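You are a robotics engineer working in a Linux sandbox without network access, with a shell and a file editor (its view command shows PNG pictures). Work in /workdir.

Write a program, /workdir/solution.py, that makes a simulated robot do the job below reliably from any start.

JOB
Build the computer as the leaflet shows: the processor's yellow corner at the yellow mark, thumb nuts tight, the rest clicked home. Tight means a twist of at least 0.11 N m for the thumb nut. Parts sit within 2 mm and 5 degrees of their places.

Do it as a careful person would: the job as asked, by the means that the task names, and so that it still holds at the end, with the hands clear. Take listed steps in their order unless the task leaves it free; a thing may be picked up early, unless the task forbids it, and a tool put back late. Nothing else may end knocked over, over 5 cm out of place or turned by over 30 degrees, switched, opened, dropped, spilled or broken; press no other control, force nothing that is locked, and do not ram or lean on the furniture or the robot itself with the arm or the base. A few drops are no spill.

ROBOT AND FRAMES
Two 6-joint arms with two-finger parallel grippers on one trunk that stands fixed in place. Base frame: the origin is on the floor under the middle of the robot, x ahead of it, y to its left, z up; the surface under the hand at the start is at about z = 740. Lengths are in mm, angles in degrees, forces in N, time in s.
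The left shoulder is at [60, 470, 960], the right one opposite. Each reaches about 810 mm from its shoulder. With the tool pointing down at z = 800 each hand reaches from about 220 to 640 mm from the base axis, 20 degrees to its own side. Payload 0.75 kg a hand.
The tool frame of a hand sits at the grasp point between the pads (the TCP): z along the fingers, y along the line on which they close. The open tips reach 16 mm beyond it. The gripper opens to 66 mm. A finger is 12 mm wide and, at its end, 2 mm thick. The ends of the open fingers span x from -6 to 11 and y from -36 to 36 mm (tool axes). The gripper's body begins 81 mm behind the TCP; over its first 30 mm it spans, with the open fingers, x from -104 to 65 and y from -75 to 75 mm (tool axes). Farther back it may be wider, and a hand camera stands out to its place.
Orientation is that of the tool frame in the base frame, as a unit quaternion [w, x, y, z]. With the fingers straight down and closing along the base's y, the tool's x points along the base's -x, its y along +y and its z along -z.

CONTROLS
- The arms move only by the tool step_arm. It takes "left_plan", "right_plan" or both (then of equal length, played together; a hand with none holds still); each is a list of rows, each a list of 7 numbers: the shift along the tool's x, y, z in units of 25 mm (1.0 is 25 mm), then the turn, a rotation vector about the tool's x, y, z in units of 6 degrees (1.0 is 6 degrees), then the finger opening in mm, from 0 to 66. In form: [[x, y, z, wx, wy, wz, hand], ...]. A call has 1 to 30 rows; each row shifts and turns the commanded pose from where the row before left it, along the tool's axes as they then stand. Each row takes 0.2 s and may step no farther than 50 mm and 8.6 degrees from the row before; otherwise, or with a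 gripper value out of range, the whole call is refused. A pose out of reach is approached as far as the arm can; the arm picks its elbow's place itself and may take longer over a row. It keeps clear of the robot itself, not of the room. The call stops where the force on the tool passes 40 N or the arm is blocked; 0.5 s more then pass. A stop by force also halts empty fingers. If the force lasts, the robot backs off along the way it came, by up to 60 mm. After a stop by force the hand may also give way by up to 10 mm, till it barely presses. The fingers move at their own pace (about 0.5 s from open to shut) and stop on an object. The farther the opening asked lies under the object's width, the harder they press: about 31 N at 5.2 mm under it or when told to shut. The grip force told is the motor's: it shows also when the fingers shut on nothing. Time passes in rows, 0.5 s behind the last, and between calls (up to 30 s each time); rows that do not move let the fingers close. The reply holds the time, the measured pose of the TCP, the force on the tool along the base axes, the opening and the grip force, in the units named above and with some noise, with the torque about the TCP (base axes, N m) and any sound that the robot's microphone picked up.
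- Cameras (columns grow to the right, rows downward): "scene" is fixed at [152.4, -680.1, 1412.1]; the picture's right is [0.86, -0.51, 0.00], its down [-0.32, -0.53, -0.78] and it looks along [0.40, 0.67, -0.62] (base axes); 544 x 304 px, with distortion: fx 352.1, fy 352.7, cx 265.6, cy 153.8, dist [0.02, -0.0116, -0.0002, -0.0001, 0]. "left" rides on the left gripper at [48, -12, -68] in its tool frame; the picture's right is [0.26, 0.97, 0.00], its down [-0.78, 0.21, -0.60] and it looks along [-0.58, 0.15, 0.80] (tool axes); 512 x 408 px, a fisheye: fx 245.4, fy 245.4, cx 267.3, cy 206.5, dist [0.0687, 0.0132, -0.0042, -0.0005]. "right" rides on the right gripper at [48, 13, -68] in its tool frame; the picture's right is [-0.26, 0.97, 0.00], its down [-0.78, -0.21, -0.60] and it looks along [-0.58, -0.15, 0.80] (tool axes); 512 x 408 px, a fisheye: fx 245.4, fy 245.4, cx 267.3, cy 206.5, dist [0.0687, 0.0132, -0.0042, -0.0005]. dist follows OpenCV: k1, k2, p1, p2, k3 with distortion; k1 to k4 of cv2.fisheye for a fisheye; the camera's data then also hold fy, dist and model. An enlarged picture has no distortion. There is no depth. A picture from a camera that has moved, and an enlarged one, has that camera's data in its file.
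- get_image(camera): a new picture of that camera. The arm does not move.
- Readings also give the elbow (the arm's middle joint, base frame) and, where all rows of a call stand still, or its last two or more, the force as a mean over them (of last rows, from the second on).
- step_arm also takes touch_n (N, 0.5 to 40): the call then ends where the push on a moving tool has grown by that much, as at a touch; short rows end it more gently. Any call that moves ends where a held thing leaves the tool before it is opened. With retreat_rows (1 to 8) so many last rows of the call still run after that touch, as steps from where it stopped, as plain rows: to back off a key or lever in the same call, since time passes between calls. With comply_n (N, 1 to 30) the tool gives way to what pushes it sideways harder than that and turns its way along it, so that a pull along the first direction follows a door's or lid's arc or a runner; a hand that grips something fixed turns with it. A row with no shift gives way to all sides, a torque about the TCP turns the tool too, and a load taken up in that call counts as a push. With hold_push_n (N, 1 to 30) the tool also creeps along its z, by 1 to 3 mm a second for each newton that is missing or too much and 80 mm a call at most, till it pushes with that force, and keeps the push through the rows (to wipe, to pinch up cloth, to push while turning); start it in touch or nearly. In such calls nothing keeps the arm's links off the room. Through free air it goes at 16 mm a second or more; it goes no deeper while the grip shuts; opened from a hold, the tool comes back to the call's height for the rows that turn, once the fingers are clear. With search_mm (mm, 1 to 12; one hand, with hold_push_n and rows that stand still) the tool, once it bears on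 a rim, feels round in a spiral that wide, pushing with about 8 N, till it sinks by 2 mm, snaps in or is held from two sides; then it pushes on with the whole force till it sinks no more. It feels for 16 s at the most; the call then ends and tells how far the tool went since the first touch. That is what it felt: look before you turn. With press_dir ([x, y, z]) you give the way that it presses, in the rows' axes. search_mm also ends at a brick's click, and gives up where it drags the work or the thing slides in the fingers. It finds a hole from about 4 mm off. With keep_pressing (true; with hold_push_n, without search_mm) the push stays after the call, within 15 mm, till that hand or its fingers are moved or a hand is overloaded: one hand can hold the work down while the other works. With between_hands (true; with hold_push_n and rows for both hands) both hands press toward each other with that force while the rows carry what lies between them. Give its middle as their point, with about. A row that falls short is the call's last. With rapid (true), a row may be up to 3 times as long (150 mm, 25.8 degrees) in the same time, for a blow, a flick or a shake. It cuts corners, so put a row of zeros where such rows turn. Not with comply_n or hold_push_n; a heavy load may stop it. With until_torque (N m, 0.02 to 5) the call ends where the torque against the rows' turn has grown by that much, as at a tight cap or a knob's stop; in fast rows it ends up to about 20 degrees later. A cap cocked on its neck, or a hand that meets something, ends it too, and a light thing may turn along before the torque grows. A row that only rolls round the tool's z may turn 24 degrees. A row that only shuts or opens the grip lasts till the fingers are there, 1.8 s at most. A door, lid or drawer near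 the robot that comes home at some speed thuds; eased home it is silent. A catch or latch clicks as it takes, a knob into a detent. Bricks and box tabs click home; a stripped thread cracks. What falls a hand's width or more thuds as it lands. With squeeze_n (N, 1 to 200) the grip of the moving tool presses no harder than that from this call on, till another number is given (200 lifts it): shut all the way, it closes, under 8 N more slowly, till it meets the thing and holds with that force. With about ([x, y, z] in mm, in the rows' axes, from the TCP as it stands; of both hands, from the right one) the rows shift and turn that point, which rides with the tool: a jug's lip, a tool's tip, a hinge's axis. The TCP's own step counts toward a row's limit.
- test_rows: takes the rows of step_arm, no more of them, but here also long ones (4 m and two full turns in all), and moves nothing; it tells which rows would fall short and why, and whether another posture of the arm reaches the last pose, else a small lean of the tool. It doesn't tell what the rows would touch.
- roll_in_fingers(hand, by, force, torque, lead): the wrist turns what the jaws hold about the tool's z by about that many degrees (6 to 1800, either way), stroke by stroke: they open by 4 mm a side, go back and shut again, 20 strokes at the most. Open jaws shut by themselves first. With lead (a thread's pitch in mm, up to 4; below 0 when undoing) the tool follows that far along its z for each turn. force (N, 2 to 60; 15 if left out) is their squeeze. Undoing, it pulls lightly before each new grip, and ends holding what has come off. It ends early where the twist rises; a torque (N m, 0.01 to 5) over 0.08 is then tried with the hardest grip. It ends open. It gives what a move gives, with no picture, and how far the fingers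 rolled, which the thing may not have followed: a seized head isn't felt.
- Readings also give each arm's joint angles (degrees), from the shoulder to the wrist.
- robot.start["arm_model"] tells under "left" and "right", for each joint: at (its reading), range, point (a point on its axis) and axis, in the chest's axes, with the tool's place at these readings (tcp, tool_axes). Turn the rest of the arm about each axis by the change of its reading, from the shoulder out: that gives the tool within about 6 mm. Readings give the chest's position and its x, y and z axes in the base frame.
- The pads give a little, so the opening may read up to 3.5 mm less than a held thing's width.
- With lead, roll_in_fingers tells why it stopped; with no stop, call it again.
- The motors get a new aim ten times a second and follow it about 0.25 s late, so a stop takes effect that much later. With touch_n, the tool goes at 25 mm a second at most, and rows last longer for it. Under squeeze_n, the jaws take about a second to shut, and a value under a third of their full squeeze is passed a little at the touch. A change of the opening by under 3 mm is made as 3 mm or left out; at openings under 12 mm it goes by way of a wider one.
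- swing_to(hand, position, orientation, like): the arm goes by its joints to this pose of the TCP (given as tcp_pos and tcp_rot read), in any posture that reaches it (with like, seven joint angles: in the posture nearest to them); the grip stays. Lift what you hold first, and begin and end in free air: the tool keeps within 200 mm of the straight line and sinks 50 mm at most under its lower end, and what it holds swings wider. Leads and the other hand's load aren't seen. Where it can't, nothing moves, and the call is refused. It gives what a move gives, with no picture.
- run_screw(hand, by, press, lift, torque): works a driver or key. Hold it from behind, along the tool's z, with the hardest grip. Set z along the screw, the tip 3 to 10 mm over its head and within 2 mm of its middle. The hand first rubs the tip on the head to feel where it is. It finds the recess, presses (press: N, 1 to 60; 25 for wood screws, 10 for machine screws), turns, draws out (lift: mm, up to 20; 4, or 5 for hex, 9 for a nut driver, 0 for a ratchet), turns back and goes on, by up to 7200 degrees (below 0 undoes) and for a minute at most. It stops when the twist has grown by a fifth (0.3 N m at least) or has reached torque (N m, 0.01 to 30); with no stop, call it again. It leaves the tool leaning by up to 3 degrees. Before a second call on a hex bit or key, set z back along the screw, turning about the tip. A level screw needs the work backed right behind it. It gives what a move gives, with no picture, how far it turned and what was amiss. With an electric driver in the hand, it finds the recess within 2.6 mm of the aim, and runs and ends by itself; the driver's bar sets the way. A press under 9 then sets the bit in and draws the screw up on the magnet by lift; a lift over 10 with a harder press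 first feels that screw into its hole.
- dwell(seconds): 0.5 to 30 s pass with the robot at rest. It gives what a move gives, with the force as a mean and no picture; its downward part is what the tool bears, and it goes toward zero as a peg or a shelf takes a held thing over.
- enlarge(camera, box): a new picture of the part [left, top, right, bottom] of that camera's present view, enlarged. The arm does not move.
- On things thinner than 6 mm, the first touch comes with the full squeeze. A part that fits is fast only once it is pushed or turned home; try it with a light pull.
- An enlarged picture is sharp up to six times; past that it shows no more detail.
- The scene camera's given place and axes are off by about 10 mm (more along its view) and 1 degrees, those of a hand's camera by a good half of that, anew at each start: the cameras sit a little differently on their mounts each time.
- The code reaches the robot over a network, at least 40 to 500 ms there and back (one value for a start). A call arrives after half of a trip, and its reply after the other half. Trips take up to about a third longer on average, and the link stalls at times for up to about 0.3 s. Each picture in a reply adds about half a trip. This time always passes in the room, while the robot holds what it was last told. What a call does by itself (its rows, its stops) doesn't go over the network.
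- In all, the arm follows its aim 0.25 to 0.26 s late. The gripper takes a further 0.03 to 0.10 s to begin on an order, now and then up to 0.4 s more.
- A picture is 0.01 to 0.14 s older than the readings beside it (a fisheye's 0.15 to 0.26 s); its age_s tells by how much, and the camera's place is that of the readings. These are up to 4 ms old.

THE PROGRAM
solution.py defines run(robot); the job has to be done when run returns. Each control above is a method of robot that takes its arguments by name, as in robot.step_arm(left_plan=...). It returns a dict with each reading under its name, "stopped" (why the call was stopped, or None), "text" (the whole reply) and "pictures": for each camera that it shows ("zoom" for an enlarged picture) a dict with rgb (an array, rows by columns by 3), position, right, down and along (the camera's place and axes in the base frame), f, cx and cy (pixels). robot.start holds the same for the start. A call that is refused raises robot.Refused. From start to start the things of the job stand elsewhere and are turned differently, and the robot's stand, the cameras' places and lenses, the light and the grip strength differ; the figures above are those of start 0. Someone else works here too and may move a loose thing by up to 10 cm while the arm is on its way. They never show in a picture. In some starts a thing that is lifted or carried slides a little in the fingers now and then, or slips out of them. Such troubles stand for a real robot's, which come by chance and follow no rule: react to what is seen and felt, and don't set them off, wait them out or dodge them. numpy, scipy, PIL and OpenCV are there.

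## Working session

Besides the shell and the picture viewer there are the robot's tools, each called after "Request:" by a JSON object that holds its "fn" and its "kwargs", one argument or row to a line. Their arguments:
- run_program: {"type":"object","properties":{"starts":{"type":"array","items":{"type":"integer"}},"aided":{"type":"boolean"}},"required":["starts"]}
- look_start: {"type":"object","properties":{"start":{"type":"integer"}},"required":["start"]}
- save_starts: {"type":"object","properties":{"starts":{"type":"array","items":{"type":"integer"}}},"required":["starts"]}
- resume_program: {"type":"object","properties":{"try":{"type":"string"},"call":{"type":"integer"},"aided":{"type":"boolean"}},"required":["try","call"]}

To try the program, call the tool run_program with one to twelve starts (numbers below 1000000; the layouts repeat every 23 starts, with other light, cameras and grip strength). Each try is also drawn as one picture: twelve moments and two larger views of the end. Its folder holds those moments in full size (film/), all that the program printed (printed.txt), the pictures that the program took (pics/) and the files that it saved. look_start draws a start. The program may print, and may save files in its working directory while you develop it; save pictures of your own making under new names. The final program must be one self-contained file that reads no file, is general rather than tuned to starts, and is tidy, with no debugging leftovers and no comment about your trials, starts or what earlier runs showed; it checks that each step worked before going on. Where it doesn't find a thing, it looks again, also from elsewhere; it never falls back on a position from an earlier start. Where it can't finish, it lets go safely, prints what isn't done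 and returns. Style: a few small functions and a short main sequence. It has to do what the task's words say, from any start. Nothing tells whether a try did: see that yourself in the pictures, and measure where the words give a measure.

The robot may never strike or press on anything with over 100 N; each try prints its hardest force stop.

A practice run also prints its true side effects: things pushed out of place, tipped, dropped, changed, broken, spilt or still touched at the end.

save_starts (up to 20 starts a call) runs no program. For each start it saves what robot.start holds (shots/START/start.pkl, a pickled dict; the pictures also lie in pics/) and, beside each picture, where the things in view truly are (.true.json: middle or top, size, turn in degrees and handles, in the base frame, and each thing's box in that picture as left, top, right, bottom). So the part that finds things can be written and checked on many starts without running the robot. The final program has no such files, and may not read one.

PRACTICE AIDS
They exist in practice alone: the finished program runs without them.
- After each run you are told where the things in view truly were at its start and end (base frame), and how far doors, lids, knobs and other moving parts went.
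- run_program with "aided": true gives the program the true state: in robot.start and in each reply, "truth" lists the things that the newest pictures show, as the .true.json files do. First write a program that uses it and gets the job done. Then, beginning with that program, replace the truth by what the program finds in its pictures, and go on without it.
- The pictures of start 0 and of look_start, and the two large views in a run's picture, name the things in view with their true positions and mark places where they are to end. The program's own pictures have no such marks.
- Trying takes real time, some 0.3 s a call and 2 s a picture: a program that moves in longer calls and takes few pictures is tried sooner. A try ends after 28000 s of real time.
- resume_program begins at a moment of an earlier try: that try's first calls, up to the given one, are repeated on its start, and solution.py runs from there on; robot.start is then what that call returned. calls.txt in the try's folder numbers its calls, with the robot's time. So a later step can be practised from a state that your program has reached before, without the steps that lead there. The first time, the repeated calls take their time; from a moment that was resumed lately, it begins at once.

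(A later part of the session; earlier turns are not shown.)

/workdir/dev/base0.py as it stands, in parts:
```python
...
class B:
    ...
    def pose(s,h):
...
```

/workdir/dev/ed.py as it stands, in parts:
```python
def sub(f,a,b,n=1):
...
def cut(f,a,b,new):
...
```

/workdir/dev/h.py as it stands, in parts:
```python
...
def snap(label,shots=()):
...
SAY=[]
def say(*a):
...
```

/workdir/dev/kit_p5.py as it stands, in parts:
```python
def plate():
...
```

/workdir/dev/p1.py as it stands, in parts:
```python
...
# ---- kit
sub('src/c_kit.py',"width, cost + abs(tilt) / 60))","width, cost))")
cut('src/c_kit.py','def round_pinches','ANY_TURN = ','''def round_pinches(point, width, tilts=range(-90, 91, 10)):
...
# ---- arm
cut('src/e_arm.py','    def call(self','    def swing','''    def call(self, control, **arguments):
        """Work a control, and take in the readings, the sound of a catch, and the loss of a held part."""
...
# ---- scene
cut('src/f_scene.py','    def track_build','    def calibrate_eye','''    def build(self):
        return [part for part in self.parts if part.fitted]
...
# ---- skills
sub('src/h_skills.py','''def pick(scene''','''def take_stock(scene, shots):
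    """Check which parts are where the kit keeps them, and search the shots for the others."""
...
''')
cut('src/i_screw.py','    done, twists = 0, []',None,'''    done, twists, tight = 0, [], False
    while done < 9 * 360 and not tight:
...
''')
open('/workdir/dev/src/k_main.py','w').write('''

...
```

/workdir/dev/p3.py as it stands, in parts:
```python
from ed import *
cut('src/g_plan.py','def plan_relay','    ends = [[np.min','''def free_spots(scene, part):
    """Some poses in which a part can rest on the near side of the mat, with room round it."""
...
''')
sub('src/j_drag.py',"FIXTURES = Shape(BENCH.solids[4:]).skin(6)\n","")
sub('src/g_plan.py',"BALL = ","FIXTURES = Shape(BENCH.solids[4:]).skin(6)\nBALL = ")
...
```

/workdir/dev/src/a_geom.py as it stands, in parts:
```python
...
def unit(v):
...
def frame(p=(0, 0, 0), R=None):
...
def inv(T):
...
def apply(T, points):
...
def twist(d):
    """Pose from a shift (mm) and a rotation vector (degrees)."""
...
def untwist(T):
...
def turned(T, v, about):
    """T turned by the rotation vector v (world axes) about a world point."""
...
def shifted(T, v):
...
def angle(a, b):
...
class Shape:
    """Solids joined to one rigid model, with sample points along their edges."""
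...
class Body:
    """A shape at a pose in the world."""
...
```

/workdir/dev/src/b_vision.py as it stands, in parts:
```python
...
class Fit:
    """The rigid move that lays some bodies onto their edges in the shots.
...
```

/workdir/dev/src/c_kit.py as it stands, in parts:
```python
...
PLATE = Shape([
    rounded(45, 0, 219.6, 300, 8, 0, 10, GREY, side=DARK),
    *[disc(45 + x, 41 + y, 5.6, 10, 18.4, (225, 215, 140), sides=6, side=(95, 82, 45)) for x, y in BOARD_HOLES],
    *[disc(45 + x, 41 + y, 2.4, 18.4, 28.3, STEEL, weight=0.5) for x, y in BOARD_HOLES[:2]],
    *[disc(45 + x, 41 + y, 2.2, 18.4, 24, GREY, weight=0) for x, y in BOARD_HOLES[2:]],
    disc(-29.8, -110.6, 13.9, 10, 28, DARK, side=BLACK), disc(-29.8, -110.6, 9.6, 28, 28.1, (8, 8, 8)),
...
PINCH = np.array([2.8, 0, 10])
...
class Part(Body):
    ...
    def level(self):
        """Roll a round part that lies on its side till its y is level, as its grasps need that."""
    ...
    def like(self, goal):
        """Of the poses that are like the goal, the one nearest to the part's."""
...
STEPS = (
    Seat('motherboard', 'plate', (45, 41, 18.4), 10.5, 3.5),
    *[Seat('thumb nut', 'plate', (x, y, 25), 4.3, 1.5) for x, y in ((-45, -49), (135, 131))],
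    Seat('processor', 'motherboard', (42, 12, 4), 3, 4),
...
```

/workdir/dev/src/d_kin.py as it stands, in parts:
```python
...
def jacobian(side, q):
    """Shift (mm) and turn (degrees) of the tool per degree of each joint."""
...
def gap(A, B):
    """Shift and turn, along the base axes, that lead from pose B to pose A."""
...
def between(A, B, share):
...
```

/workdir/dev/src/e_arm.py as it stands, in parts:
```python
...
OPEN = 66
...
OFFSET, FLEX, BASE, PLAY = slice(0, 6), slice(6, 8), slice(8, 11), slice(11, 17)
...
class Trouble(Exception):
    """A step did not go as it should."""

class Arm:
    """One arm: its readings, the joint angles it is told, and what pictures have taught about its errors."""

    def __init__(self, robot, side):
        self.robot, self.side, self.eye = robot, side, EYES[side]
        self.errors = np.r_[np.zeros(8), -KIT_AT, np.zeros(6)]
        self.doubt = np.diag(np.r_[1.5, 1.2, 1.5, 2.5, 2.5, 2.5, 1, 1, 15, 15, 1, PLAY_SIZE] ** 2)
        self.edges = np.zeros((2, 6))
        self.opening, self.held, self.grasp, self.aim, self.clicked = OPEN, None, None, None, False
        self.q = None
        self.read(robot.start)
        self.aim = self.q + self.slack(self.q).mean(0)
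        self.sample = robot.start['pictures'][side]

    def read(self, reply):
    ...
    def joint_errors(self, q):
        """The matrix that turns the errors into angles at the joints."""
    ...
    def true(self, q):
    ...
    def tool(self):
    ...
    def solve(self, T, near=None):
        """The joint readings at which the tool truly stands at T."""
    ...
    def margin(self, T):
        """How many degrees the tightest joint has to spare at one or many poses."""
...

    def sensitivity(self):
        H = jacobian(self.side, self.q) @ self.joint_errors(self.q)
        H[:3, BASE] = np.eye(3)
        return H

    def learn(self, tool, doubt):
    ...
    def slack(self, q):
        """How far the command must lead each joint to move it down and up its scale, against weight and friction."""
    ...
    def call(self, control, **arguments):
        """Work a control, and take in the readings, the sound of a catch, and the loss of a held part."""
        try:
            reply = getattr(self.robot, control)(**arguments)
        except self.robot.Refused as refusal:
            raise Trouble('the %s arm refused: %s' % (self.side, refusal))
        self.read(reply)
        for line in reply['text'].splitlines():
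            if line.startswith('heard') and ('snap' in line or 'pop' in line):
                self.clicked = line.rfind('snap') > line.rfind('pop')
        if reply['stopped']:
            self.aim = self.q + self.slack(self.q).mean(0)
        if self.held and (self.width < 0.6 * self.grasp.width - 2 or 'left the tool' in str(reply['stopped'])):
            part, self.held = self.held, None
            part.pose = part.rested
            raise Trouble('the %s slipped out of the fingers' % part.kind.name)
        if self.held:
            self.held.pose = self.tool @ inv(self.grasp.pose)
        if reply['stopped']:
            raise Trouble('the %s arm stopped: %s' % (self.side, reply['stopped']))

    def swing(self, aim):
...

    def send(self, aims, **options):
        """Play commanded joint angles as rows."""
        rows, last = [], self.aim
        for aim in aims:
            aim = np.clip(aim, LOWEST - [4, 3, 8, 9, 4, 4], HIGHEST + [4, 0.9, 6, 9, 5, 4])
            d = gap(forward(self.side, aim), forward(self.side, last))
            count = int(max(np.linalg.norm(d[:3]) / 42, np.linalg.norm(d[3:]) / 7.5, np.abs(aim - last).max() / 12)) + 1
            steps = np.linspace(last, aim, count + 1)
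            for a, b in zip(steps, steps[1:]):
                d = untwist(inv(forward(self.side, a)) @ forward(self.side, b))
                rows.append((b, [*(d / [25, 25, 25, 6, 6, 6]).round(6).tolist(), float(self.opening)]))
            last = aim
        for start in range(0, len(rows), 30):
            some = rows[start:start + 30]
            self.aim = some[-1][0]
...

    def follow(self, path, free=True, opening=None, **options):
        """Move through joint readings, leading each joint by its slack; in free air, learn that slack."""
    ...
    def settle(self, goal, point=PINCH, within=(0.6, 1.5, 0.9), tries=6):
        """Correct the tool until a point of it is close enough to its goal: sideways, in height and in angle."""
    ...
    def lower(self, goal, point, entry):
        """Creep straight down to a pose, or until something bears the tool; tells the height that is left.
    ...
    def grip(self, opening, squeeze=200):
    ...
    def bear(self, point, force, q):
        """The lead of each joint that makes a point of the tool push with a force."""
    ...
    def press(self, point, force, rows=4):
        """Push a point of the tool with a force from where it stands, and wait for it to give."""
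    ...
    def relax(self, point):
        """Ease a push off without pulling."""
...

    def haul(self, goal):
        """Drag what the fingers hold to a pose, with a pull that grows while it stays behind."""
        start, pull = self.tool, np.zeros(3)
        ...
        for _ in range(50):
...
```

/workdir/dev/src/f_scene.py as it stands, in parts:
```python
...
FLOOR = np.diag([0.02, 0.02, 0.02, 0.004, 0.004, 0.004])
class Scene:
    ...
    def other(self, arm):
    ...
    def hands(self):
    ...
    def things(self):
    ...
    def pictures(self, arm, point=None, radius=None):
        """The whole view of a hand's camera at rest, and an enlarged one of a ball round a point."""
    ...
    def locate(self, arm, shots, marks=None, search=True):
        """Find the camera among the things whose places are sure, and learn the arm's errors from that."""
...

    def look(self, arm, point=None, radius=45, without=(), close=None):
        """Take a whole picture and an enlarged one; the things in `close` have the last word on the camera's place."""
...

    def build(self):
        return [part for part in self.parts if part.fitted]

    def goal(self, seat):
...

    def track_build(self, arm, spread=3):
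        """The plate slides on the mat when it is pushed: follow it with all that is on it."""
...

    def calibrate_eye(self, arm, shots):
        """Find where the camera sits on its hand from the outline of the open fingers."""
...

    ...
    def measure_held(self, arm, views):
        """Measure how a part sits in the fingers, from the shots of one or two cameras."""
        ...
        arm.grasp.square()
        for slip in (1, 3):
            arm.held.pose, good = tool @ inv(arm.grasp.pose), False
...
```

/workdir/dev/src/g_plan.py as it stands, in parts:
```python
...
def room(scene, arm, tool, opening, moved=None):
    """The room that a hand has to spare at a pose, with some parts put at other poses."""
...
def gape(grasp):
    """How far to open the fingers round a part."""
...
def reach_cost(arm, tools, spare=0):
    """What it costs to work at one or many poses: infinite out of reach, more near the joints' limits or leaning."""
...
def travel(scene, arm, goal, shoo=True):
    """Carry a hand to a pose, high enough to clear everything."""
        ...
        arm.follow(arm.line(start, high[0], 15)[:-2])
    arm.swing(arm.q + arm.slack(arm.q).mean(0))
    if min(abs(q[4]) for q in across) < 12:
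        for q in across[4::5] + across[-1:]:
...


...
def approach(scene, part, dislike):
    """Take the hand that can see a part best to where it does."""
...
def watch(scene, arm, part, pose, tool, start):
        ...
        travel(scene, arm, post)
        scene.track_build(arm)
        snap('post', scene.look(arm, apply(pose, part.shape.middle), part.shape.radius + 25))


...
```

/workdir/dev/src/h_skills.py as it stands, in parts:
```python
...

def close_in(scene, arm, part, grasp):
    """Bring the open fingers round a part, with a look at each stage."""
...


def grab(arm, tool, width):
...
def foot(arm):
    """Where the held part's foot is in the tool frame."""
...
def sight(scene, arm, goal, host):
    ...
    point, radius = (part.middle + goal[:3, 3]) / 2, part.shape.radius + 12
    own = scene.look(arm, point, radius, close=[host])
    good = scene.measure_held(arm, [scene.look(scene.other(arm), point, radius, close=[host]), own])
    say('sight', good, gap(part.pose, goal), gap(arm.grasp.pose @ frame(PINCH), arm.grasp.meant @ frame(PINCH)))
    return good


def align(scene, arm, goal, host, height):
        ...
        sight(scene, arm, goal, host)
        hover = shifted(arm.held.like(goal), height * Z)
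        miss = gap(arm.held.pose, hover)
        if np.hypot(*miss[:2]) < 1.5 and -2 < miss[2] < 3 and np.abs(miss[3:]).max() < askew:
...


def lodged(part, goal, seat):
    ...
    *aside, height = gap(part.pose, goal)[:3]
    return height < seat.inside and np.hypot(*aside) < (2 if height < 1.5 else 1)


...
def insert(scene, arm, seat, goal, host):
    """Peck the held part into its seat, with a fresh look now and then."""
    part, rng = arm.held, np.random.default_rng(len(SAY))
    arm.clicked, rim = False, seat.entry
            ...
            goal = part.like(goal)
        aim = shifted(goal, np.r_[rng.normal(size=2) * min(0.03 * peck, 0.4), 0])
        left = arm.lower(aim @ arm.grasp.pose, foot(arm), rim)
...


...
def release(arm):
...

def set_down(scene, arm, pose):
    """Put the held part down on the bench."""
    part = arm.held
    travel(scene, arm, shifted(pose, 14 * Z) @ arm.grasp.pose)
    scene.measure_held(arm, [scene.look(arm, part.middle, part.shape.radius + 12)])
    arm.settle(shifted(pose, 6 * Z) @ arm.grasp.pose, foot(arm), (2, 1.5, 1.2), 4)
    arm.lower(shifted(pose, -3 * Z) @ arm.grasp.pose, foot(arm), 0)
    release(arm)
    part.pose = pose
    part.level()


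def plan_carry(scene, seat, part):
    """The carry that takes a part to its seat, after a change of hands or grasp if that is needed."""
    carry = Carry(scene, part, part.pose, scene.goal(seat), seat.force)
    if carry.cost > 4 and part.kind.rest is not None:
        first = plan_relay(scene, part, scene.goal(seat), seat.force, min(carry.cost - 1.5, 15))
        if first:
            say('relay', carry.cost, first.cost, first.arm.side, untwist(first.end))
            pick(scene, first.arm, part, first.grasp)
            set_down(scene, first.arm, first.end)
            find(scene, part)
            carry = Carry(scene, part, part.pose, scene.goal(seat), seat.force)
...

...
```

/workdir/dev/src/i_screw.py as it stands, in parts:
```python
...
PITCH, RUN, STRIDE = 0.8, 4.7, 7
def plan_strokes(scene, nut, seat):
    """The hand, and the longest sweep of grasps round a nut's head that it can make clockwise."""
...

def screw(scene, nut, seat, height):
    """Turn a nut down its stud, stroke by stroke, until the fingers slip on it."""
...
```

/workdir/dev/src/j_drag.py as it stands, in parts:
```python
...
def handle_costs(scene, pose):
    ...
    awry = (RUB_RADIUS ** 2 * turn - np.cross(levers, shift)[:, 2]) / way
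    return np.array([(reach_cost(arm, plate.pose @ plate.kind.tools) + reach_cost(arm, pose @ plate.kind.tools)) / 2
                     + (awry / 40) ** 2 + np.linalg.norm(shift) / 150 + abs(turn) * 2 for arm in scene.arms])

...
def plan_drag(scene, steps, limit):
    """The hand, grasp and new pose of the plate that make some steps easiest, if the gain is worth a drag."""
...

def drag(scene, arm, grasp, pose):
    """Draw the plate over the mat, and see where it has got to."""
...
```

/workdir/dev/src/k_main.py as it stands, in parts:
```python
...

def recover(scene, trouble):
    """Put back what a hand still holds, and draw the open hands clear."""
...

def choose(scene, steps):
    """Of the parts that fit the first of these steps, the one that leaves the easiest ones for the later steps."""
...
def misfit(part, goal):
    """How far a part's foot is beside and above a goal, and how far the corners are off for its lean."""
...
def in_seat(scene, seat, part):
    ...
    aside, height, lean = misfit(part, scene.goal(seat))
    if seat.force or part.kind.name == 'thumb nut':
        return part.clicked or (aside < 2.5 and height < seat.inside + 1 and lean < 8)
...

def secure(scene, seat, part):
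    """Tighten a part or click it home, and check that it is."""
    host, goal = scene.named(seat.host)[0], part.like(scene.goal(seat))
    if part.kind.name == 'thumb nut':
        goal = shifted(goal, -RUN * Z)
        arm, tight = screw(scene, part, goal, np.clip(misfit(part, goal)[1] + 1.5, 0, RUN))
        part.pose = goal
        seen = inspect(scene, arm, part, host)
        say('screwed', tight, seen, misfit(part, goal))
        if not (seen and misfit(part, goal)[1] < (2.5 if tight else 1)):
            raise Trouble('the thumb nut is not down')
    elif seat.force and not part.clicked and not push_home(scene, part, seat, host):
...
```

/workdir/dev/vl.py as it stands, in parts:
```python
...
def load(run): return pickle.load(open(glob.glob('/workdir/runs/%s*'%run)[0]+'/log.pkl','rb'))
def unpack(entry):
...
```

```bash
cd /workdir; ls runs | tail -8; ls runs/041_start47 2>/dev/null | head -20; cat dev/t49.py; cat dev/lib.py; python - <<'E'
import json
d=json.load(open('/workdir/shots/1/pics/000_scene.true.json')) if __import__('os').path.exists('/workdir/shots/1/pics/000_scene.true.json') else None
print(json.dumps(d)[:3000])
E
```

```text
040_start75
040_start98
041_start47
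041_start48
041_start50
041_start51
041_start63
041_start76
calls.txt
ck.pkl
film
film.png
log.pkl
pics
printed.txt
say.txt
solution.py
exec(open('/workdir/dev/vl.py').read())
A=[];B=[]
for run in sys.argv[1:]:
    L=load(run); first=[e[0] for e in L if e[1].startswith('inspect')][0]; seen=[]
    for i,e in enumerate(L):
        if not e[2] or (run=='041_start76' and e[0]>290): continue
        if e[1]!='survey' and e[0]<first: continue
        sc,shots=unpack(e); plate,board=sc.parts[:2]; cam=shots[0].pose
        if any(np.linalg.norm(gap(cam,c)*[1,1,1,3,3,3])<25 for c in seen): continue
        seen.append(cam)
        oth=lambda x: sc.hands()+[b for b in sc.things() if b not in x]
        M=[board] if e[0]>=first else sc.marks([plate])
        if e[0]>=first: plate.pose=board.pose@inv(STEPS[0].at)
        f=Fit(shots,M,oth(M),frame(cam[:3,3]),np.array([1.5,1.5,1.5,.3,.3,.3]))
        if f.count<250: continue
        for s in shots: s.pose=inv(f.move)@s.pose
        g=Fit(shots,[plate],oth([plate]),plate.pose@frame((45,0,10)),np.array([1.5,1.5,1.,.1,.1,.3]))
        if g.count<150: continue
        print(run,i,e[1],'%.2f %d %.2f %d'%(f.score,f.count,g.score,g.count),g.change,np.sqrt(np.diag(g.doubt))[[0,1,2,5]])
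        (B if e[0]>=first else A).append(g.change)
for V in A,B: print(len(V),np.median(V,0),np.std(V,0))
# loads the solution's modules for offline work
import glob,pickle,sys,time,os,json
for f in sorted(glob.glob('/workdir/dev/src/*.py')): exec(compile(open(f).read(),f,'exec'),globals())
sys.path.insert(0,'/workdir/dev')
from mont import mont
np.set_printoptions(precision=2,suppress=True,linewidth=200)
_t=open('/workdir/dev/dv.py').read(); exec(_t[_t.index('def overlay'):])
class Fake:
    def __init__(s,n): s.start=pickle.load(open(f'/workdir/shots/{n}/start.pkl','rb'))
OFF={2:(50,0),9:(50,0),19:(50,0),5:(0,-50),16:(0,-50),21:(0,-50),7:(50,-50),8:(0,50),18:(0,50),17:(0,-100),22:(0,100)}
{"time_s": 0.0, "things": [{"name": "green motherboard", "centre": [550.0, 270.0, 775.0], "size": [200.0, 200.0, 30.0], "yaw": -90.0, "tilt": 0, "foot_top_z": [760.0, 790.0], "box": [122, 177, 242, 264]}, {"name": "processor", "centre": [385.0, 190.0, 760.0], "size": [38.0, 38.0, 4.0], "yaw": -90.0, "tilt": 0, "foot_top_z": [758.0, 762.0], "box": [253, 205, 273, 221]}, {"name": "copper cooler", "centre": [385.0, 310.0, 766.0], "size": [120.0, 55.0, 37.0], "yaw": -90.0, "tilt": 0, "foot_top_z": [748.0, 785.0], "box": [221, 228, 259, 279]}, {"name": "thumb nut", "centre": [380.0, 115.0, 769.0], "size": [18.0, 18.0, 43.0], "yaw": -90.0, "tilt": 0, "foot_top_z": [748.0, 791.0], "box": [272, 182, 279, 197]}, {"name": "thumb nut", "centre": [407.0, 62.0, 756.0], "size": [18.0, 18.0, 43.0], "yaw": -94.0, "tilt": 84, "foot_top_z": [745.0, 767.0], "box": [267, 172, 279, 185]}, {"name": "thumb nut", "centre": [316.0, -3.0, 753.0], "size": [18.0, 18.0, 43.0], "yaw": -134.0, "tilt": 100, "foot_top_z": [740.0, 765.0], "box": [305, 169, 320, 176]}, {"name": "thumb nut", "centre": [380.0, -41.0, 769.0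], "size": [18.0, 18.0, 43.0], "yaw": -90.0, "tilt": 0, "foot_top_z": [748.0, 791.0], "box": [293, 147, 299, 162]}, {"name": "cooler fan", "centre": [380.0, -110.0, 755.0], "size": [50.0, 50.0, 15.0], "yaw": -90.0, "tilt": 0, "foot_top_z": [748.0, 763.0], "box": [292, 137, 312, 154]}, {"name": "purple heat sink", "centre": [365.0, -205.0, 755.0], "size": [72.0, 22.0, 14.0], "yaw": -90.0, "tilt": 0, "foot_top_z": [748.0, 762.0], "box": [309, 123, 322, 139]}, {"name": "memory stick", "centre": [590.0, -215.0, 768.0], "size": [7.0, 133.0, 36.0], "yaw": -90.0, "tilt": 0, "foot_top_z": [750.0, 786.0], "box": [236, 103, 272, 119]}, {"name": "memory stick", "centre": [590.0, -260.0, 768.0], "size": [7.0, 133.0, 36.0], "yaw": -90.0, "tilt": 0, "foot_top_z": [750.0, 786.0], "box": [242, 97, 277, 113]}, {"name": "graphics card", "centre": [480.0, -338.0, 787.0], "size": [163.0, 18.0, 75.0], "yaw": -90.0, "tilt": 0, "foot_top_z": [750.0, 825.0], "box": [285, 92, 304, 116]}, {"name": "sound card", "centre": [415.0, -341.0, 780.0], "size": [108.0, 18.0, 61.0], "yaw": -90.0, "tilt": 0, "foot_top_z": [750.0, 811.0], "box": [306, 89, 320, 116]}, {"name": "teal drive", "centre": [610.0, -320.0, 798.0], "size": [7.0, 70.0, 100.0], "yaw": -90.0, "tilt": 0, "foot_top_z": [748.0, 848.0], "box": [252, 75, 271, 101]}, {"name": "teal drive", "centre": [610.0, -380.0, 798.0], "size": [7.0, 70.0, 100.0], "yaw": -90.0, "tilt": 0, "foot_top_z": [748.0, 848.0], "box": [258, 69, 276, 94]}, {"name": "green power button", "centre": [360.0, -310.0, 761.0], "size": [24.0, 24.0, 26.0], "yaw": -90.0, "tilt": 0, "foot_top_z": [748.0, 774.0], "box": [322, 110, 329, 119]}]}
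```

```bash
cd /workdir/dev; cat > t50.py <<'E'
exec(open('/workdir/dev/vl.py').read())
S=PLATE.solids
REST=Shape(S[:1]+S[9:]); STUD=Shape(S[1:9])
A=[]
for run in sys.argv[1:]:
    L=load(run); first=[e[0] for e in L if e[1].startswith('inspect')][0]; seen=[]
    for i,e in enumerate(L):
        if not e[2] or e[0]>=first: continue
        sc,shots=unpack(e); plate,board=sc.parts[:2]; cam=shots[0].pose
        if any(np.linalg.norm(gap(cam,c)*[1,1,1,3,3,3])<25 for c in seen): continue
        seen.append(cam)
        rest=Body(REST,plate.pose); stud=Body(STUD,plate.pose)
        oth=sc.hands()+[b for b in sc.things() if b is not plate]
        f=Fit(shots,[rest],oth+[stud],frame(cam[:3,3]),np.array([1.5,1.5,1.5,.3,.3,.3]))
        if f.count<200: continue
        for s in shots: s.pose=inv(f.move)@s.pose
        g=Fit(shots,[stud],oth+[rest],plate.pose@frame((45,40,18)),np.array([1.5,1.5,.05,.01,.01,.01]))
        if g.count<15: continue
        print(run,i,e[1],'%.2f %d %.2f %d'%(f.score,f.count,g.score,g.count),g.change[:2],np.sqrt(np.diag(g.doubt))[:2],cam[:3,3])
        A.append(g.change)
print(len(A),np.median(A,0),np.std(A,0))
E
python t50.py 041_start47 041_start48 041_start50 041_start51 041_start63 041_start76
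```

```text
041_start47 4 survey 0.85 203 0.59 26 [-0.11 -0.61] [0.65 0.69] [-148.13  126.35  295.52]
041_start47 9 survey 0.78 340 0.81 37 [-0.1  -1.21] [0.46 0.46] [ -61.02 -181.5   246.66]
041_start48 4 survey 0.90 216 0.62 30 [-0.14 -0.64] [0.54 0.57] [-147.86  126.88  294.32]
041_start48 9 survey 0.78 343 0.82 36 [ 0.03 -1.19] [0.43 0.46] [ -62.82 -182.82  246.42]
041_start48 10 build 0.74 212 0.69 18 [0.19 0.77] [0.59 0.71] [  -2.06 -137.12  201.65]
041_start48 53 study 0.96 260 0.58 57 [ 0.21 -0.88] [0.28 0.28] [-52.47 289.28 246.76]
041_start48 54 study 0.90 295 0.68 68 [ 0.48 -1.69] [0.33 0.6 ] [ 47.68 438.42 214.45]
041_start50 4 survey 0.86 205 0.64 26 [ 0.01 -0.77] [0.59 0.58] [-148.03  126.07  294.4 ]
041_start50 9 survey 0.72 321 0.73 45 [ 0.14 -1.05] [0.47 0.48] [ -60.24 -181.55  244.91]
041_start51 4 survey 0.90 209 0.62 20 [-0.11 -0.46] [0.61 0.69] [-148.14  125.62  295.07]
041_start51 9 survey 0.78 350 0.75 41 [ 0.01 -1.33] [0.39 0.44] [ -62.23 -182.23  245.53]
041_start51 41 study 0.92 231 0.63 67 [ 0.22 -1.16] [0.26 0.28] [-47.81 314.07 245.99]
041_start51 42 study 0.92 264 0.62 62 [ 0.2  -1.48] [0.34 0.59] [ 87.57 432.83 217.82]
041_start63 9 survey 0.78 335 0.80 39 [ 0.1  -1.19] [0.44 0.44] [ -61.75 -182.32  246.37]
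041_start76 9 survey 0.73 325 0.71 42 [-0.06 -1.1 ] [0.44 0.5 ] [ -60.04 -180.55  244.68]
041_start76 18 study 0.77 287 0.43 58 [ 0.11 -1.15] [0.34 0.61] [ 99.14 331.99 178.75]
041_start76 30 build 0.67 202 0.65 22 [-0.05 -1.12] [0.58 0.52] [ -12.03 -177.43  239.81]
17 [ 0.03 -1.12  0.    0.   -0.    0.  ] [0.16 0.53 0.   0.   0.   0.  ]
```

```bash
cd /workdir/dev; cp -r src src_bak5; cat ed.py; cat src/f_search.py; grep -v "^   #" ../runs/041_start47/say.txt | sed -n '/INSTALL thumb/,$p' | cut -c1-170 | head -48
```

```text
def sub(f,a,b,n=1):
    f='/workdir/dev/'+f
    s=open(f).read(); assert a in s,(f,a); open(f,'w').write(s.replace(a,b,n))
def cut(f,a,b,new):
    f='/workdir/dev/'+f
    s=open(f).read(); i=s.index(a); j=s.index(b,i+1) if b else len(s); open(f,'w').write(s[:i]+new+s[j:])


# ---------------------------------------------------------------- finding loose parts by their colours

RESTS = rot(np.array([0 * X, 0 * X, 90 * X, -90 * X, 90 * Y, -90 * Y]))
CELL, CORNER, TABLE = 3, np.array([-222, -450]), np.array([(-214, -414), (176, 414)])
ABSENT = -0.15


def likeness(seen, meant):
    """How much tones look like those that are meant, from 0 to 1; hue matters most, then its depth, least the shade."""
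    shade = (seen - meant).mean(-1, keepdims=True)
    off, tint = seen - meant - shade, meant - meant.mean(-1, keepdims=True)
    depth, along = np.linalg.norm(tint, axis=-1), (off * unit(tint)).sum(-1)
    across = (off ** 2).sum(-1) - along ** 2
    return np.nan_to_num(np.exp(-(along / (0.16 + 0.4 * depth)) ** 2 - across / (0.16 + 0.2 * depth) ** 2 - shade[..., 0] ** 2))


class Evidence:
    """How much more each spot of a shot looks like each colour of a kind of part than like the known things."""

    def __init__(self, shot, kind, things):
        self.shot, self.kind, self.step = shot, kind, 3
        rgb = cv2.blur(shot.rgb, (3, 3))[1::3, 1::3].astype(np.float32)
        pixels = np.dstack(np.indices(rgb.shape[:2])[::-1]) * 3.0 + 1
        depth, index, _, colour = cast(things + shot.hands, shot.pose[:3, 3], shot.rays(pixels.reshape(-1, 2)))
        self.depth, colour = np.where(shot.inside(pixels), depth.reshape(rgb.shape[:2]), 0), colour.reshape(rgb.shape)
        plain = (index.reshape(rgb.shape[:2]) < len(things)) & (colour.max(-1) > 60) & (self.depth > 0)
        tones = tone(rgb * (np.median(colour[plain] / (rgb[plain] + 1), axis=0) if plain.sum() > 300 else 1))
        colour[np.isnan(colour[..., 0])] = WOOD
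        usual = np.max([likeness(tones, np.roll(tone(colour), d, (0, 1))) for d in ((0, 0), (0, 1), (1, 0), (0, -1), (-1, 0))], 0)
        like = np.array([likeness(tones, tone(c)) for c in kind.palette])
        self.maps = 0.7 * like + 0.3 * like.max(0) - np.maximum(usual, 0.3)

    def spots(self, points):
        """Row and column of some points, and whether they are in plain view."""
        pixels = self.shot.project(points)
        column, row = np.moveaxis(np.clip(pixels // 3, 0, np.array(self.depth.shape[::-1]) - 1).astype(int), -1, 0)
        far = np.linalg.norm(points - self.shot.pose[:3, 3], axis=-1)
        return row, column, self.shot.inside(pixels) & (far < self.depth[row, column] + 8)

    def weigh(self, poses):
        """For each pose: the evidence under the part's outline, and that outline's area, as shares of its surface."""
        points, normals, colours = self.kind.dots
        eyes = np.einsum('nji,nj->ni', poses[:, :3, :3], self.shot.pose[:3, 3] - poses[:, :3, 3])
        facing = np.maximum((unit(eyes[:, None] - points) * normals).sum(-1), 0) / len(points)
        row, column, seen = self.spots(points @ poses[:, :3, :3].swapaxes(1, 2) + poses[:, None, :3, 3])
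        return np.array([(facing * seen * self.maps[colours, row, column]).sum(1), (facing * seen).sum(1)])


def presence(views, pose):
    """The mean evidence for a part at a pose: clearly above zero if it is there."""
    evidence, area = sum((view.weigh(pose[None])[:, 0] for view in views), np.zeros(2))
    return evidence / (area + 0.03)


def relief(things):
    """The height of the known things over a grid."""
    grid = np.moveaxis(np.indices((140, 301)), 0, -1) * CELL + CORNER
    eye = np.array([0, 0, 9000.0])
    rays = unit(np.c_[grid.reshape(-1, 2), np.zeros(grid.size // 2)] - eye)
    height = np.nan_to_num(eye[2] + rays[:, 2] * cast(things, eye, rays)[0], neginf=-8)
    return np.dstack([grid, height.reshape(grid.shape[:2])])


def rested(kind, ground, places, turns):
    """Poses with the part's middle over some places, let down till they touch; and how far each stands off the ground."""
    points = (kind.hull - kind.shape.middle) @ turns.swapaxes(1, 2)
    cells = np.clip(((points[..., :2] + places[:, None] - CORNER) / CELL).round(), 0, np.array(ground.shape[:2]) - 1).astype(int)
    above = points[..., 2] - ground[cells[..., 0], cells[..., 1], 2]
    poses = np.tile(np.eye(4), (len(turns), 1, 1))
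    poses[:, :3, :3], poses[:, :3, 3] = turns, np.c_[places, -above.min(1)] - turns @ kind.shape.middle
    return poses, above.mean(1) - above.min(1)


def blobs(views, kind, ground):
    """The places where the shots agree best that there is something of a part's colours."""
    total = np.zeros(ground.shape[:2], np.float32)
    for view, height in product(views, (0.5, 1)):
        row, column, seen = view.spots(ground + height * min(kind.shape.middle * 2 - 2 * kind.shape.low.min(0)) * Z)
        total += seen * np.maximum(view.maps.max(0)[row, column], -0.15)
    total = cv2.GaussianBlur(total, (0, 0), kind.shape.radius / 4 / CELL)
    total *= ((ground[..., :2] > TABLE[0]) & (ground[..., :2] < TABLE[1])).all(-1)
    peaks = (total == cv2.dilate(total, np.ones((9, 9)))) & (total > max(0.03, 0.3 * total.max()))
    return ground[peaks][np.argsort(-total[peaks])[:4], :2]


def search(views, kind, ground, place):
    """The resting pose near a place that explains the shots best."""
    rng, count = np.random.default_rng(0), 1500
    places = place + rng.normal(size=(count, 2)) * kind.shape.radius / 4
    turns = rot(np.outer(rng.uniform(0, 360, count), Z)) @ RESTS[rng.integers(len(RESTS), size=count)]
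    for size in (1, 1, 0.6, 0.4, 0.25, 0.15, 0):
        places = np.clip(places, *TABLE)
        poses, height = rested(kind, ground, places, turns)
        evidence, area = sum(view.weigh(poses) for view in views)
        score = evidence - area.mean() * (0.012 * height - 0.01 * turns[:, 2, 2])
        best = np.argsort(-score)[:30 if size > 0.5 else 8]
        parents = np.r_[best, rng.choice(best, 300)]
        scatter = size * rng.normal(size=(len(parents), 5)) * (np.arange(len(parents)) >= len(best))[:, None]
        places, turns = places[parents] + 3 * scatter[:, :2], rot(scatter[:, 2:] * [7, 7, 10]) @ turns[parents]
    return score[best[0]], poses[best[0]]


def spot(scene, part, shots, anywhere=True):
    """Look for a part in some shots, first where it is thought to be; tells whether it shows."""
    things = [thing for thing in scene.things() if thing is not part]
    views = [Evidence(shot, part.kind, things) for shot in shots]
    say('spot', part.kind.name, part.seen and presence(views, part.pose))
    if part.seen and presence(views, part.pose) > ABSENT:
        return True
    part.sure = False
    if anywhere:
        ground = relief(things)
        found = [search(views, part.kind, ground, place) for place in blobs(views, part.kind, ground)]
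        pose = max(found, key=lambda option: option[0])[1] if found else part.pose
        if found and presence(views, pose) > 0.02:
            part.pose, part.seen = pose, True
            part.level()
            say('found', presence(views, pose), part.middle, part.pose[:3, 2])
            return True
    return False
[177 244s] INSTALL thumb nut right 0.04 [ -2.7   -0.72  45.5  178.46  23.49   0.  ] 0.0 12.42484978305685
[181 260s] build 0.74 [ 0.66  0.05  0.   -0.   -0.   -0.09] [-11.71  35.96  -0.    -0.    -0.01   0.66]
[190 269s] pick look 0.66 [ 0.28  0.19  0.57  0.03 -0.38 -7.14]
[190 269s] spot thumb nut -0.01
[194 273s] pick look 0.72 [ 0.27 -0.11  0.97  0.03  0.01 -2.64]
[197 278s] at grasp True [ 0.86  0.4   0.39  0.09 -0.07 -0.15]
[198 279s] gripped 16.2 [ 0.98 -0.36  0.01 -0.11 -0.16 -0.09] [-0.7 -0.2  2. ]
[202 282s] lifted True 16.2 [ 0.96  0.16 -0.08 -0.8   0.29 -0.01] [ 0.2  0.7 -1.4]
[211 291s] sight True [ 0.95 -0.88 18.2   0.02 -0.17 -0.05] [ 0.95  0.2  -0.12 -0.84  0.45 -0.04]
[212 294s]  settled True [ 0.27  0.02  0.9   0.11  0.07 -0.01]
[218 297s] sight True [-0.06 -0.01  9.72  0.12  0.09 -0.07] [ 1.17  0.21 -0.06 -0.88  0.47 -0.02]
[222 302s] peck 0 [-0.93 -0.14  0.22 -0.29  0.57  0.01] [-5.  -4.9  1.3]
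[229 307s] sight True [ 0.05  0.02  0.38  0.05 -0.54  0.01] [ 0.95  0.21 -0.46 -1.37  1.78 -0.02]
[238 317s] DONE thumb nut True False [-0.16  0.01 -0.04 -0.   -0.23  0.  ]
[238 317s] strokes right 182 0.0
[249 344s] 175 [-0.25 -0.42  1.58] [ 1.48  0.22 -0.9 ] [0.03 0.   0.03] [-0.8  0.  -2.9] 16.5
[252 357s] 350 [ 0.71 -0.71  1.49] [-0.96  0.02  1.27] [-0.13 -0.07  0.08] [ 2.2  2.8 -0.2] 16.2
[254 371s] 525 [-0.09  0.47  0.91] [0.16 0.21 1.19] [-0.06  0.09  0.05] [ 2.4  4.8 -1.3] 16.2
[256 384s] 700 [-1.47  1.57  0.74] [1.03 0.27 0.71] [0.03 0.03 0.03] [ 1.8  2.3 -0.2] 16.5
[258 397s] 875 [-1.5   0.21  0.11] [1.43 0.26 0.62] [-0.04  0.12  0.08] [1.1 2.5 0.5] 16.5
[260 411s] 1050 [-1.4   2.1   0.92] [0.64 0.52 0.84] [0.1  0.06 0.06] [ 0.9  0.9 -0.1] 16.2
[262 424s] 1225 [-1.27  1.57  0.33] [0.96 0.6  0.55] [0.04 0.   0.07] [ 0.7  1.4 -0.8] 16.2
[264 438s] 1400 [-2.61  1.81 -0.28] [ 2.21  1.06 -0.23] [0.08 0.08 0.05] [-0.1  0.7  0.2] 16.2
[266 451s] 1575 [-1.87  1.32  0.15] [1.19 0.98 0.38] [ 0.15 -0.02  0.05] [-1.1 -2.   0. ] 16.5
[268 464s] 1750 [-0.49  1.8  -0.5 ] [ 0.06  1.03 -0.11] [-0.1   0.05  0.04] [ 1.7  1.9 -0.5] 16.5
[270 477s] 1925 [-1.88  2.   -0.04] [1.   1.07 0.29] [0.08 0.05 0.06] [-0.1 -0.6 -0.2] 16.2
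[272 491s] 2100 [-1.25  1.61 -0.21] [0.93 1.08 0.62] [0.06 0.06 0.09] [ 1.1  1.2 -0.1] 16.2
[274 504s] 2275 [-1.13  0.27 -0.09] [-0.57  0.87  0.7 ] [ 0.02 -0.07  0.09] [ 1.9  2.  -0.5] 16.2
[276 515s] TROUBLE the right arm stopped: stopped in row 17 (right hand): the held thing left the tool; the commanded pose is now the measured one
[285 525s] spot thumb nut 0.13
[285 525s] study 0.84 [-54.59  -9.03  40.13] [ 0.01 -0.    1.  ] -7.04
[292 536s] spot thumb nut 0.12
[292 536s] study 0.46 [-55.91 -12.54  45.09] [0.02 0.02 1.  ] -9.82
[297 547s] spot thumb nut 0.18
[297 547s] study 0.48 [-56.14 -10.73  40.24] [0.02 0.   1.  ] -7.86
[304 562s] spot thumb nut 0.22
[304 562s] study 0.72 [-54.39 -11.2   39.3 ] [-0.    0.01  1.  ] -11.98
[304 562s] INSTALL thumb nut right 0.11 [ -0.    -2.8   45.5  127.28 127.28   0.  ] 0.0 11.686746113832747
[308 571s] build 0.69 [ 2.85  3.82  0.   -0.   -0.   -0.47] [-8.86 40.15 -0.   -0.   -0.01  0.19]
[317 585s] pick look 0.6 [ 0.3   0.95  0.41 -0.01  0.13  2.34]
[317 585s] spot thumb nut 0.27
[321 589s] pick look 0.59 [ 0.01  0.08  0.68  0.03 -0.03 -0.02]
[322 592s] at grasp True [-0.13  0.61  0.72  0.21 -0.01  0.02]
[323 593s] gripped 16.5 [ 0.43  0.74  0.36  0.3  -0.11 -0.02] [0.4 1.1 6.3]
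[327 597s] lifted True 16.5 [ 0.13  0.65  0.15 -0.73 -1.6  -0.01] [  5.6   6.1 -11.3]
[336 606s] sight True [-2.31 -6.78 -4.72  0.39  0.23  0.06] [ 0.54  4.    1.01 -2.34 -1.04  0.05]
[341 614s]  settled False [-4.55 -0.9  -3.36 -0.48  0.73  0.25]
[347 617s] sight True [-2.5   2.03  2.77 -0.15  2.02  0.36] [ 0.2   1.21  3.63 -2.48 -2.69  0.05]
```

```bash
cd /workdir/dev; cat > e1.py <<'E'
from ed import *
f='src/c_kit.py'
sub(f,'45 + x, 41 + y','45.1 + x, 39.8 + y',9)
sub(f,"(45, 41, 18.4)","(45.2, 39.7, 18.5)")
sub(f,"((-45, -49), (135, 131))","((-44.9, -50.2), (135.1, 129.8))")

f='src/e_arm.py'
sub(f,'''class Arm:
''','''class Slip(Trouble):
    """What the fingers grip has slid in them."""


class Arm:
''')
sub(f,"if self.held and (self.width < 0.6 * self.grasp.width - 2 or 'left the tool' in str(reply['stopped'])):","if self.held and self.width < 0.6 * self.grasp.width - 2:")
sub(f,"""            raise Trouble('the %s arm stopped: %s' % (self.side, reply['stopped']))
""","""            raise (Slip if 'left the tool' in reply['stopped'] else Trouble)('the %s arm %s' % (self.side, reply['stopped']))
""")
sub(f,'''    def send(self, aims''','''    def regain(self):
        """Make the command what it is thought to be, where the arm stands."""
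        self.swing(self.q + self.slack(self.q).mean(0))

    def send(self, aims''')
sub(f,'''    def sensitivity(self):
        H = jacobian(self.side, self.q) @ self.joint_errors(self.q)
        H[:3, BASE] = np.eye(3)
        return H
''','''    def sensitivity(self, lever=(0, 0, 0)):
        """How the errors shift and turn the tool, or a point that lies so far from it."""
        H = jacobian(self.side, self.q) @ self.joint_errors(self.q)
        H[:3] += np.cross(np.radians(H[3:].T), lever).T
        H[:3, BASE] = np.eye(3)
        return H
''')
cut(f,'''
    def haul(self''',None,'')
sub(f,"self.opening, self.held, self.grasp, self.aim, self.clicked = OPEN, None, None, None, False","self.opening, self.held, self.grasp, self.clicked, self.located = OPEN, None, None, False, False")

f='src/f_scene.py'
cut(f,'    def look(self','    def build(self','''    def look(self, arm, point=None, radius=45, without=(), host=None):
        """Take a whole picture and an enlarged one; with a `host`, the camera's place is found by the build alone."""
        shots, marks = self.pictures(arm, point, radius), self.marks(without)
        arm.located = bool(host) and self.locate(arm, shots[:1], self.build())
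        if not arm.located:
            self.locate(arm, shots[:1], marks)
        if len(shots) > 1:
            shots[1].pose = shots[0].pose
            arm.located |= self.locate(arm, shots, [host] if host else marks, search=False)
        return shots

''')
cut(f,'    def track_build(','    def calibrate_eye','''    def track_build(self, arm, spread):
        """The plate slides on the mat when it is pushed: follow it with all that is on it."""
        build, shots = self.build(), self.pictures(arm)
        self.locate(arm, shots, self.marks(build))
        others = self.hands() + [body for body in self.things() if body not in build]
        base, H = frame(build[0].middle), arm.sensitivity(build[0].middle - arm.tool[:3, 3])
        slide = np.diag(spread * np.array([1, 1, 0, 0, 0, 0.4])) ** 2
        doubt = slide + 2 * H @ arm.doubt @ H.T + 3 * FLOOR
        fit = Fit(shots, build, others, base, np.linalg.cholesky(doubt))
        move = base @ twist(slide @ np.linalg.solve(doubt + 4 * fit.doubt, fit.change)) @ inv(base)
        for part in build if fit.score > 0.5 and fit.good else ():
            part.pose = move @ part.pose
        say('build', fit.score, fit.change, untwist(build[0].pose)); snap('build', shots)
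        return fit.score > 0.5 and fit.good

''')
sub(f,"for slip in (1, 3):","for slip in (1, 3, 7):")

f='src/g_plan.py'
sub(f,"    arm.swing(arm.q + arm.slack(arm.q).mean(0))\n","    arm.regain()\n")
sub(f,"        scene.track_build(arm)\n        snap('post', scene.look(arm, apply(pose, part.shape.middle), part.shape.radius + 25))","        scene.track_build(arm, 2)\n        snap('post', scene.look(arm, apply(pose, part.shape.middle), part.shape.radius + 25, host=scene.parts[0]))")

f='src/h_skills.py'
sub(f,'close=[host]','host=host',9)
sub(f,'''def close_in(''','''def find_build(scene):
    """See where the plate has got to after it may have been pushed far."""
    arm = approach(scene, scene.parts[0], lambda azimuth, tilt: tilt / 60)
    if not any(scene.track_build(arm, spread) for spread in (6, 15, 35)):
        raise Trouble('the plate is not to be seen')
    scene.track_build(arm, 2)


def close_in(''')
sub(f,'''    say('sight', good,''','''    if not any(eye.located for eye in scene.arms):
        raise Trouble('the %s is not where it was' % host.kind.name)
    say('sight', good, [eye.located for eye in scene.arms],''')
sub(f,'''        hover = shifted(arm.held.like(goal), height * Z)
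''','''        hover, end = shifted(arm.held.like(goal), height * Z), arm.held.like(goal) @ arm.grasp.pose
        if arm.margin(end) < -1 or room(scene, arm, end, arm.width, {arm.held: frame(-999 * Z)}) < -2.5:
            raise Trouble('the %s has slid too far in the fingers' % arm.held.kind.name)
''')
sub(f,"return height < seat.inside and np.hypot","return -2.5 < height < seat.inside and np.hypot")
sub(f,"np.random.default_rng(len(SAY))","np.random.default_rng()")
sub(f,"min(0.03 * peck, 0.4)","min(0.04 * peck, 0.7)")
cut(f,'def set_down(','def plan_carry','''def set_down(scene, arm, pose):
    """Put the held part down on the mat, or back into its holder."""
    part, rng = arm.held, np.random.default_rng()
    rim = 0 if part.kind.rest is not None and part.kind.name != 'thumb nut' else 8
    travel(scene, arm, shifted(pose, 25 * Z) @ arm.grasp.pose)
    for peck in range(10):
        scene.measure_held(arm, [scene.look(arm, part.middle, part.shape.radius + 12)])
        aim = shifted(pose, np.r_[rng.normal(size=2) * 0.15 * peck, -3])
        arm.move(shifted(aim, (rim + 14) * Z) @ arm.grasp.pose, 4)
        arm.settle(shifted(aim, (rim + 12) * Z) @ arm.grasp.pose, foot(arm), (1.5, 1.5, 1.2), 4)
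        left = arm.lower(aim @ arm.grasp.pose, foot(arm), rim + 3)
        say('set down', peck, left, gap(part.pose, pose))
        if left < 6:
            break
        arm.relax(foot(arm))
        arm.move(shifted(arm.tool, 6 * Z), 4)
    release(arm)
    part.pose = pose
    part.level()


''')

f='src/i_screw.py'
cut(f,'def screw(',None,'''def stroke(arm, sweep, careful):
    """Go back round a nut with open fingers, and turn it through a sweep; tells whether they slipped on it."""
    now = np.argmin([np.linalg.norm(gap(tool, arm.tool)[3:]) for tool in sweep])
    back = [arm.solve(tool) for tool in sweep[now::-1]]
    arm.follow(back + back[-1:], opening=32)
    miss = arm.miss(sweep[0], PINCH)
    if careful:
        arm.settle(sweep[0], within=(1, 1.5, 2))
    try:
        arm.follow([arm.solve(shifted(tool, -Z)) for tool in sweep + sweep[-1:]], False, opening=0)
    except Slip:
        say('slip', arm.moment, arm.width)
        arm.grip(32)
        arm.regain()
        return True
    say(miss, arm.miss(sweep[-1], PINCH), arm.moment, arm.force, arm.width)
    if arm.width < 10:
        raise Trouble('the thumb nut is not on its stud')
    return False


def screw(scene, nut, seat, height, host):
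    """Turn a nut down its stud, stroke by stroke, until the fingers slip on it."""
    arm, sweep = plan_strokes(scene, nut, seat)
    say('strokes', arm.side, len(sweep) * STRIDE, angle(sweep[0][:3, 2], -Z), height)
    arm.opening = 32
    travel(scene, arm, shifted(sweep[len(sweep) // 2], 30 * Z))
    snap('screw', scene.look(arm, nut.middle, 35, host=host))
    arm.move(shifted(sweep[len(sweep) // 2], height * Z), 5)
    twists, tight = [], False
    while height > -2.4 and not tight:
        tight = stroke(arm, [shifted(tool, max(0, height) * Z) for tool in sweep], len(twists) < 2)
        height -= PITCH * STRIDE * (len(sweep) - 1) / 360
        twists.append(arm.moment[2])
        tight |= height < -0.6 and len(twists) > 3 and min(twists[-3:]) > np.median(twists[:len(twists) // 2]) + 0.07
    arm.grip(32)
    arm.move(shifted(arm.tool, 30 * Z), 6)
    return arm, tight
''')

f='src/j_drag.py'
sub(f,'''    return np.array([(reach_cost(arm, plate''','''    knob = np.array([grasp.width > 20 for grasp in plate.kind.grasps])
    rolls = knob * (0.3 + 3 * (1 - ((plate.pose @ plate.kind.tools)[:, :3, 1] @ unit(shift)) ** 2))
    return np.array([(reach_cost(arm, plate''')
sub(f,"+ (awry / 40) ** 2 +","+ (awry / 40) ** 2 + rolls +")
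cut(f,'def drag(',None,'''def haul(arm, build, goal):
    """Drag the build by what the fingers hold, with a pull that grows while it stays behind."""
    start, poses = arm.tool, [part.pose for part in build]
    way = arm.miss(goal, PINCH) * [1, 1, 0]
    pull = 5 * unit(way)
    for _ in range(50):
        left = arm.miss(goal, PINCH) @ unit(way)
        if left < 3 or np.linalg.norm(pull) > 25:
            break
        ahead = between(start, goal, np.clip(1 - (left - 9) / np.linalg.norm(way), 0.1, 1))
        q = arm.solve(ahead, arm.q)
        arm.send([q + arm.slack(q).mean(0) + arm.bear(PINCH, pull, q)] * 2)
        pull += 0.13 * arm.miss(ahead, PINCH) * [1, 1, 0]
        shift = (apply(arm.tool, PINCH) - apply(start, PINCH)) * [1, 1, 0]
        for part, pose in zip(build, poses):
            part.pose = shifted(turned(pose, gap(arm.tool, start)[5] * Z, apply(start, PINCH)), shift)
        say('haul', gap(goal, arm.tool), pull, arm.force, arm.width)
    arm.press(PINCH, np.zeros(3))


def drag(scene, arm, grasp, pose):
    """Draw the plate over the mat, and see where it has got to."""
    plate = scene.parts[0]
    arm.opening = gape(grasp)
    travel(scene, arm, shifted(plate.pose @ grasp.pose, 35 * Z))
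    snap('handle', scene.look(arm, apply(plate.pose @ grasp.pose, PINCH), 50, host=plate))
    arm.move(plate.pose @ grasp.pose, 6)
    grab(arm, plate.pose @ grasp.pose, grasp.width)
    haul(arm, scene.build(), pose @ inv(plate.pose) @ arm.tool)
    arm.grip(gape(grasp))
    arm.move(shifted(arm.tool, 35 * Z), 6)
    find_build(scene)


def bring_within_reach(scene, steps, limit):
    for _ in range(4):
        plan = plan_drag(scene, steps, limit)
        if not plan:
            return
        try:
            drag(scene, *plan)
        except Trouble as trouble:
            recover(scene, trouble)
''')

f='src/k_main.py'
cut(f,'def recover(','def choose(','''def free_hand(scene, arm):
    """Put back what a hand still holds, and draw it clear."""
    if not arm.held and arm.opening == 0 and arm.width > 2:
        arm.grip(arm.width + 11)
    arm.regain()
    if arm.held:
        arm.move(shifted(arm.tool, 30 * Z), 5)
        set_down(scene, arm, arm.held.rested)
    elif arm.tool[2, 3] < 120:
        arm.move(shifted(arm.tool, 40 * Z), 5)


def recover(scene, trouble):
    """Free both hands and look where the plate is."""
    print('Trouble: %s.' % trouble); say('TROUBLE', trouble); snap('trouble')
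    for _ in range(4):
        try:
            for arm in scene.arms:
                free_hand(scene, arm)
            return find_build(scene)
        except Trouble as more:
            print('Trouble: %s.' % more); say('TROUBLE2', more)


''')
cut(f,'''    if seat.force or part.kind.name == 'thumb nut':''','def secure','''    if part.kind.name == 'thumb nut':
        return aside < 4.5 and -RUN - 3 < height < seat.inside + 1.5 and lean < 10
    if seat.force:
        return part.clicked or (aside < 2.5 and -2.5 < height < seat.inside + 1 and lean < 8)
    return aside < 2 and -2.5 < height < 1.6 and lean < 3.5


''')
sub(f,'''1.5, 0, RUN))
        part.pose = goal
''','''1.5, 0, RUN), host)
        scene.track_build(scene.other(arm), 3)
        part.pose = goal = shifted(part.like(scene.goal(seat)), -RUN * Z)
''')
sub(f,"if not (seen and misfit(part, goal)[1] < (2.5 if tight else 1)):","if not (tight and seen and misfit(part, goal)[1] < 2.5):")
E
python e1.py && grep -n "close=" src/*; sed -n '/def secure/,/def do_step/p' src/k_main.py; sed -n 14,18p src/a_geom.py
```

```text
def secure(scene, seat, part):
    """Tighten a part or click it home, and check that it is."""
    host, goal = scene.named(seat.host)[0], part.like(scene.goal(seat))
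    if part.kind.name == 'thumb nut':
        goal = shifted(goal, -RUN * Z)
        arm, tight = screw(scene, part, goal, np.clip(misfit(part, goal)[1] + 1.5, 0, RUN), host)
        scene.track_build(scene.other(arm), 3)
        part.pose = goal = shifted(part.like(scene.goal(seat)), -RUN * Z)
        seen = inspect(scene, arm, part, host)
        say('screwed', tight, seen, misfit(part, goal))
        if not (tight and seen and misfit(part, goal)[1] < 2.5):
            raise Trouble('the thumb nut is not down')
    elif seat.force and not part.clicked and not push_home(scene, part, seat, host):
        raise Trouble('the %s does not click' % part.kind.name)
    part.pose, part.sure, part.fitted = goal, True, True


def do_step(scene, steps):
def unit(v):
    v = np.asarray(v, float)
    return v / np.maximum(np.linalg.norm(v, axis=-1, keepdims=True), 1e-9)
```

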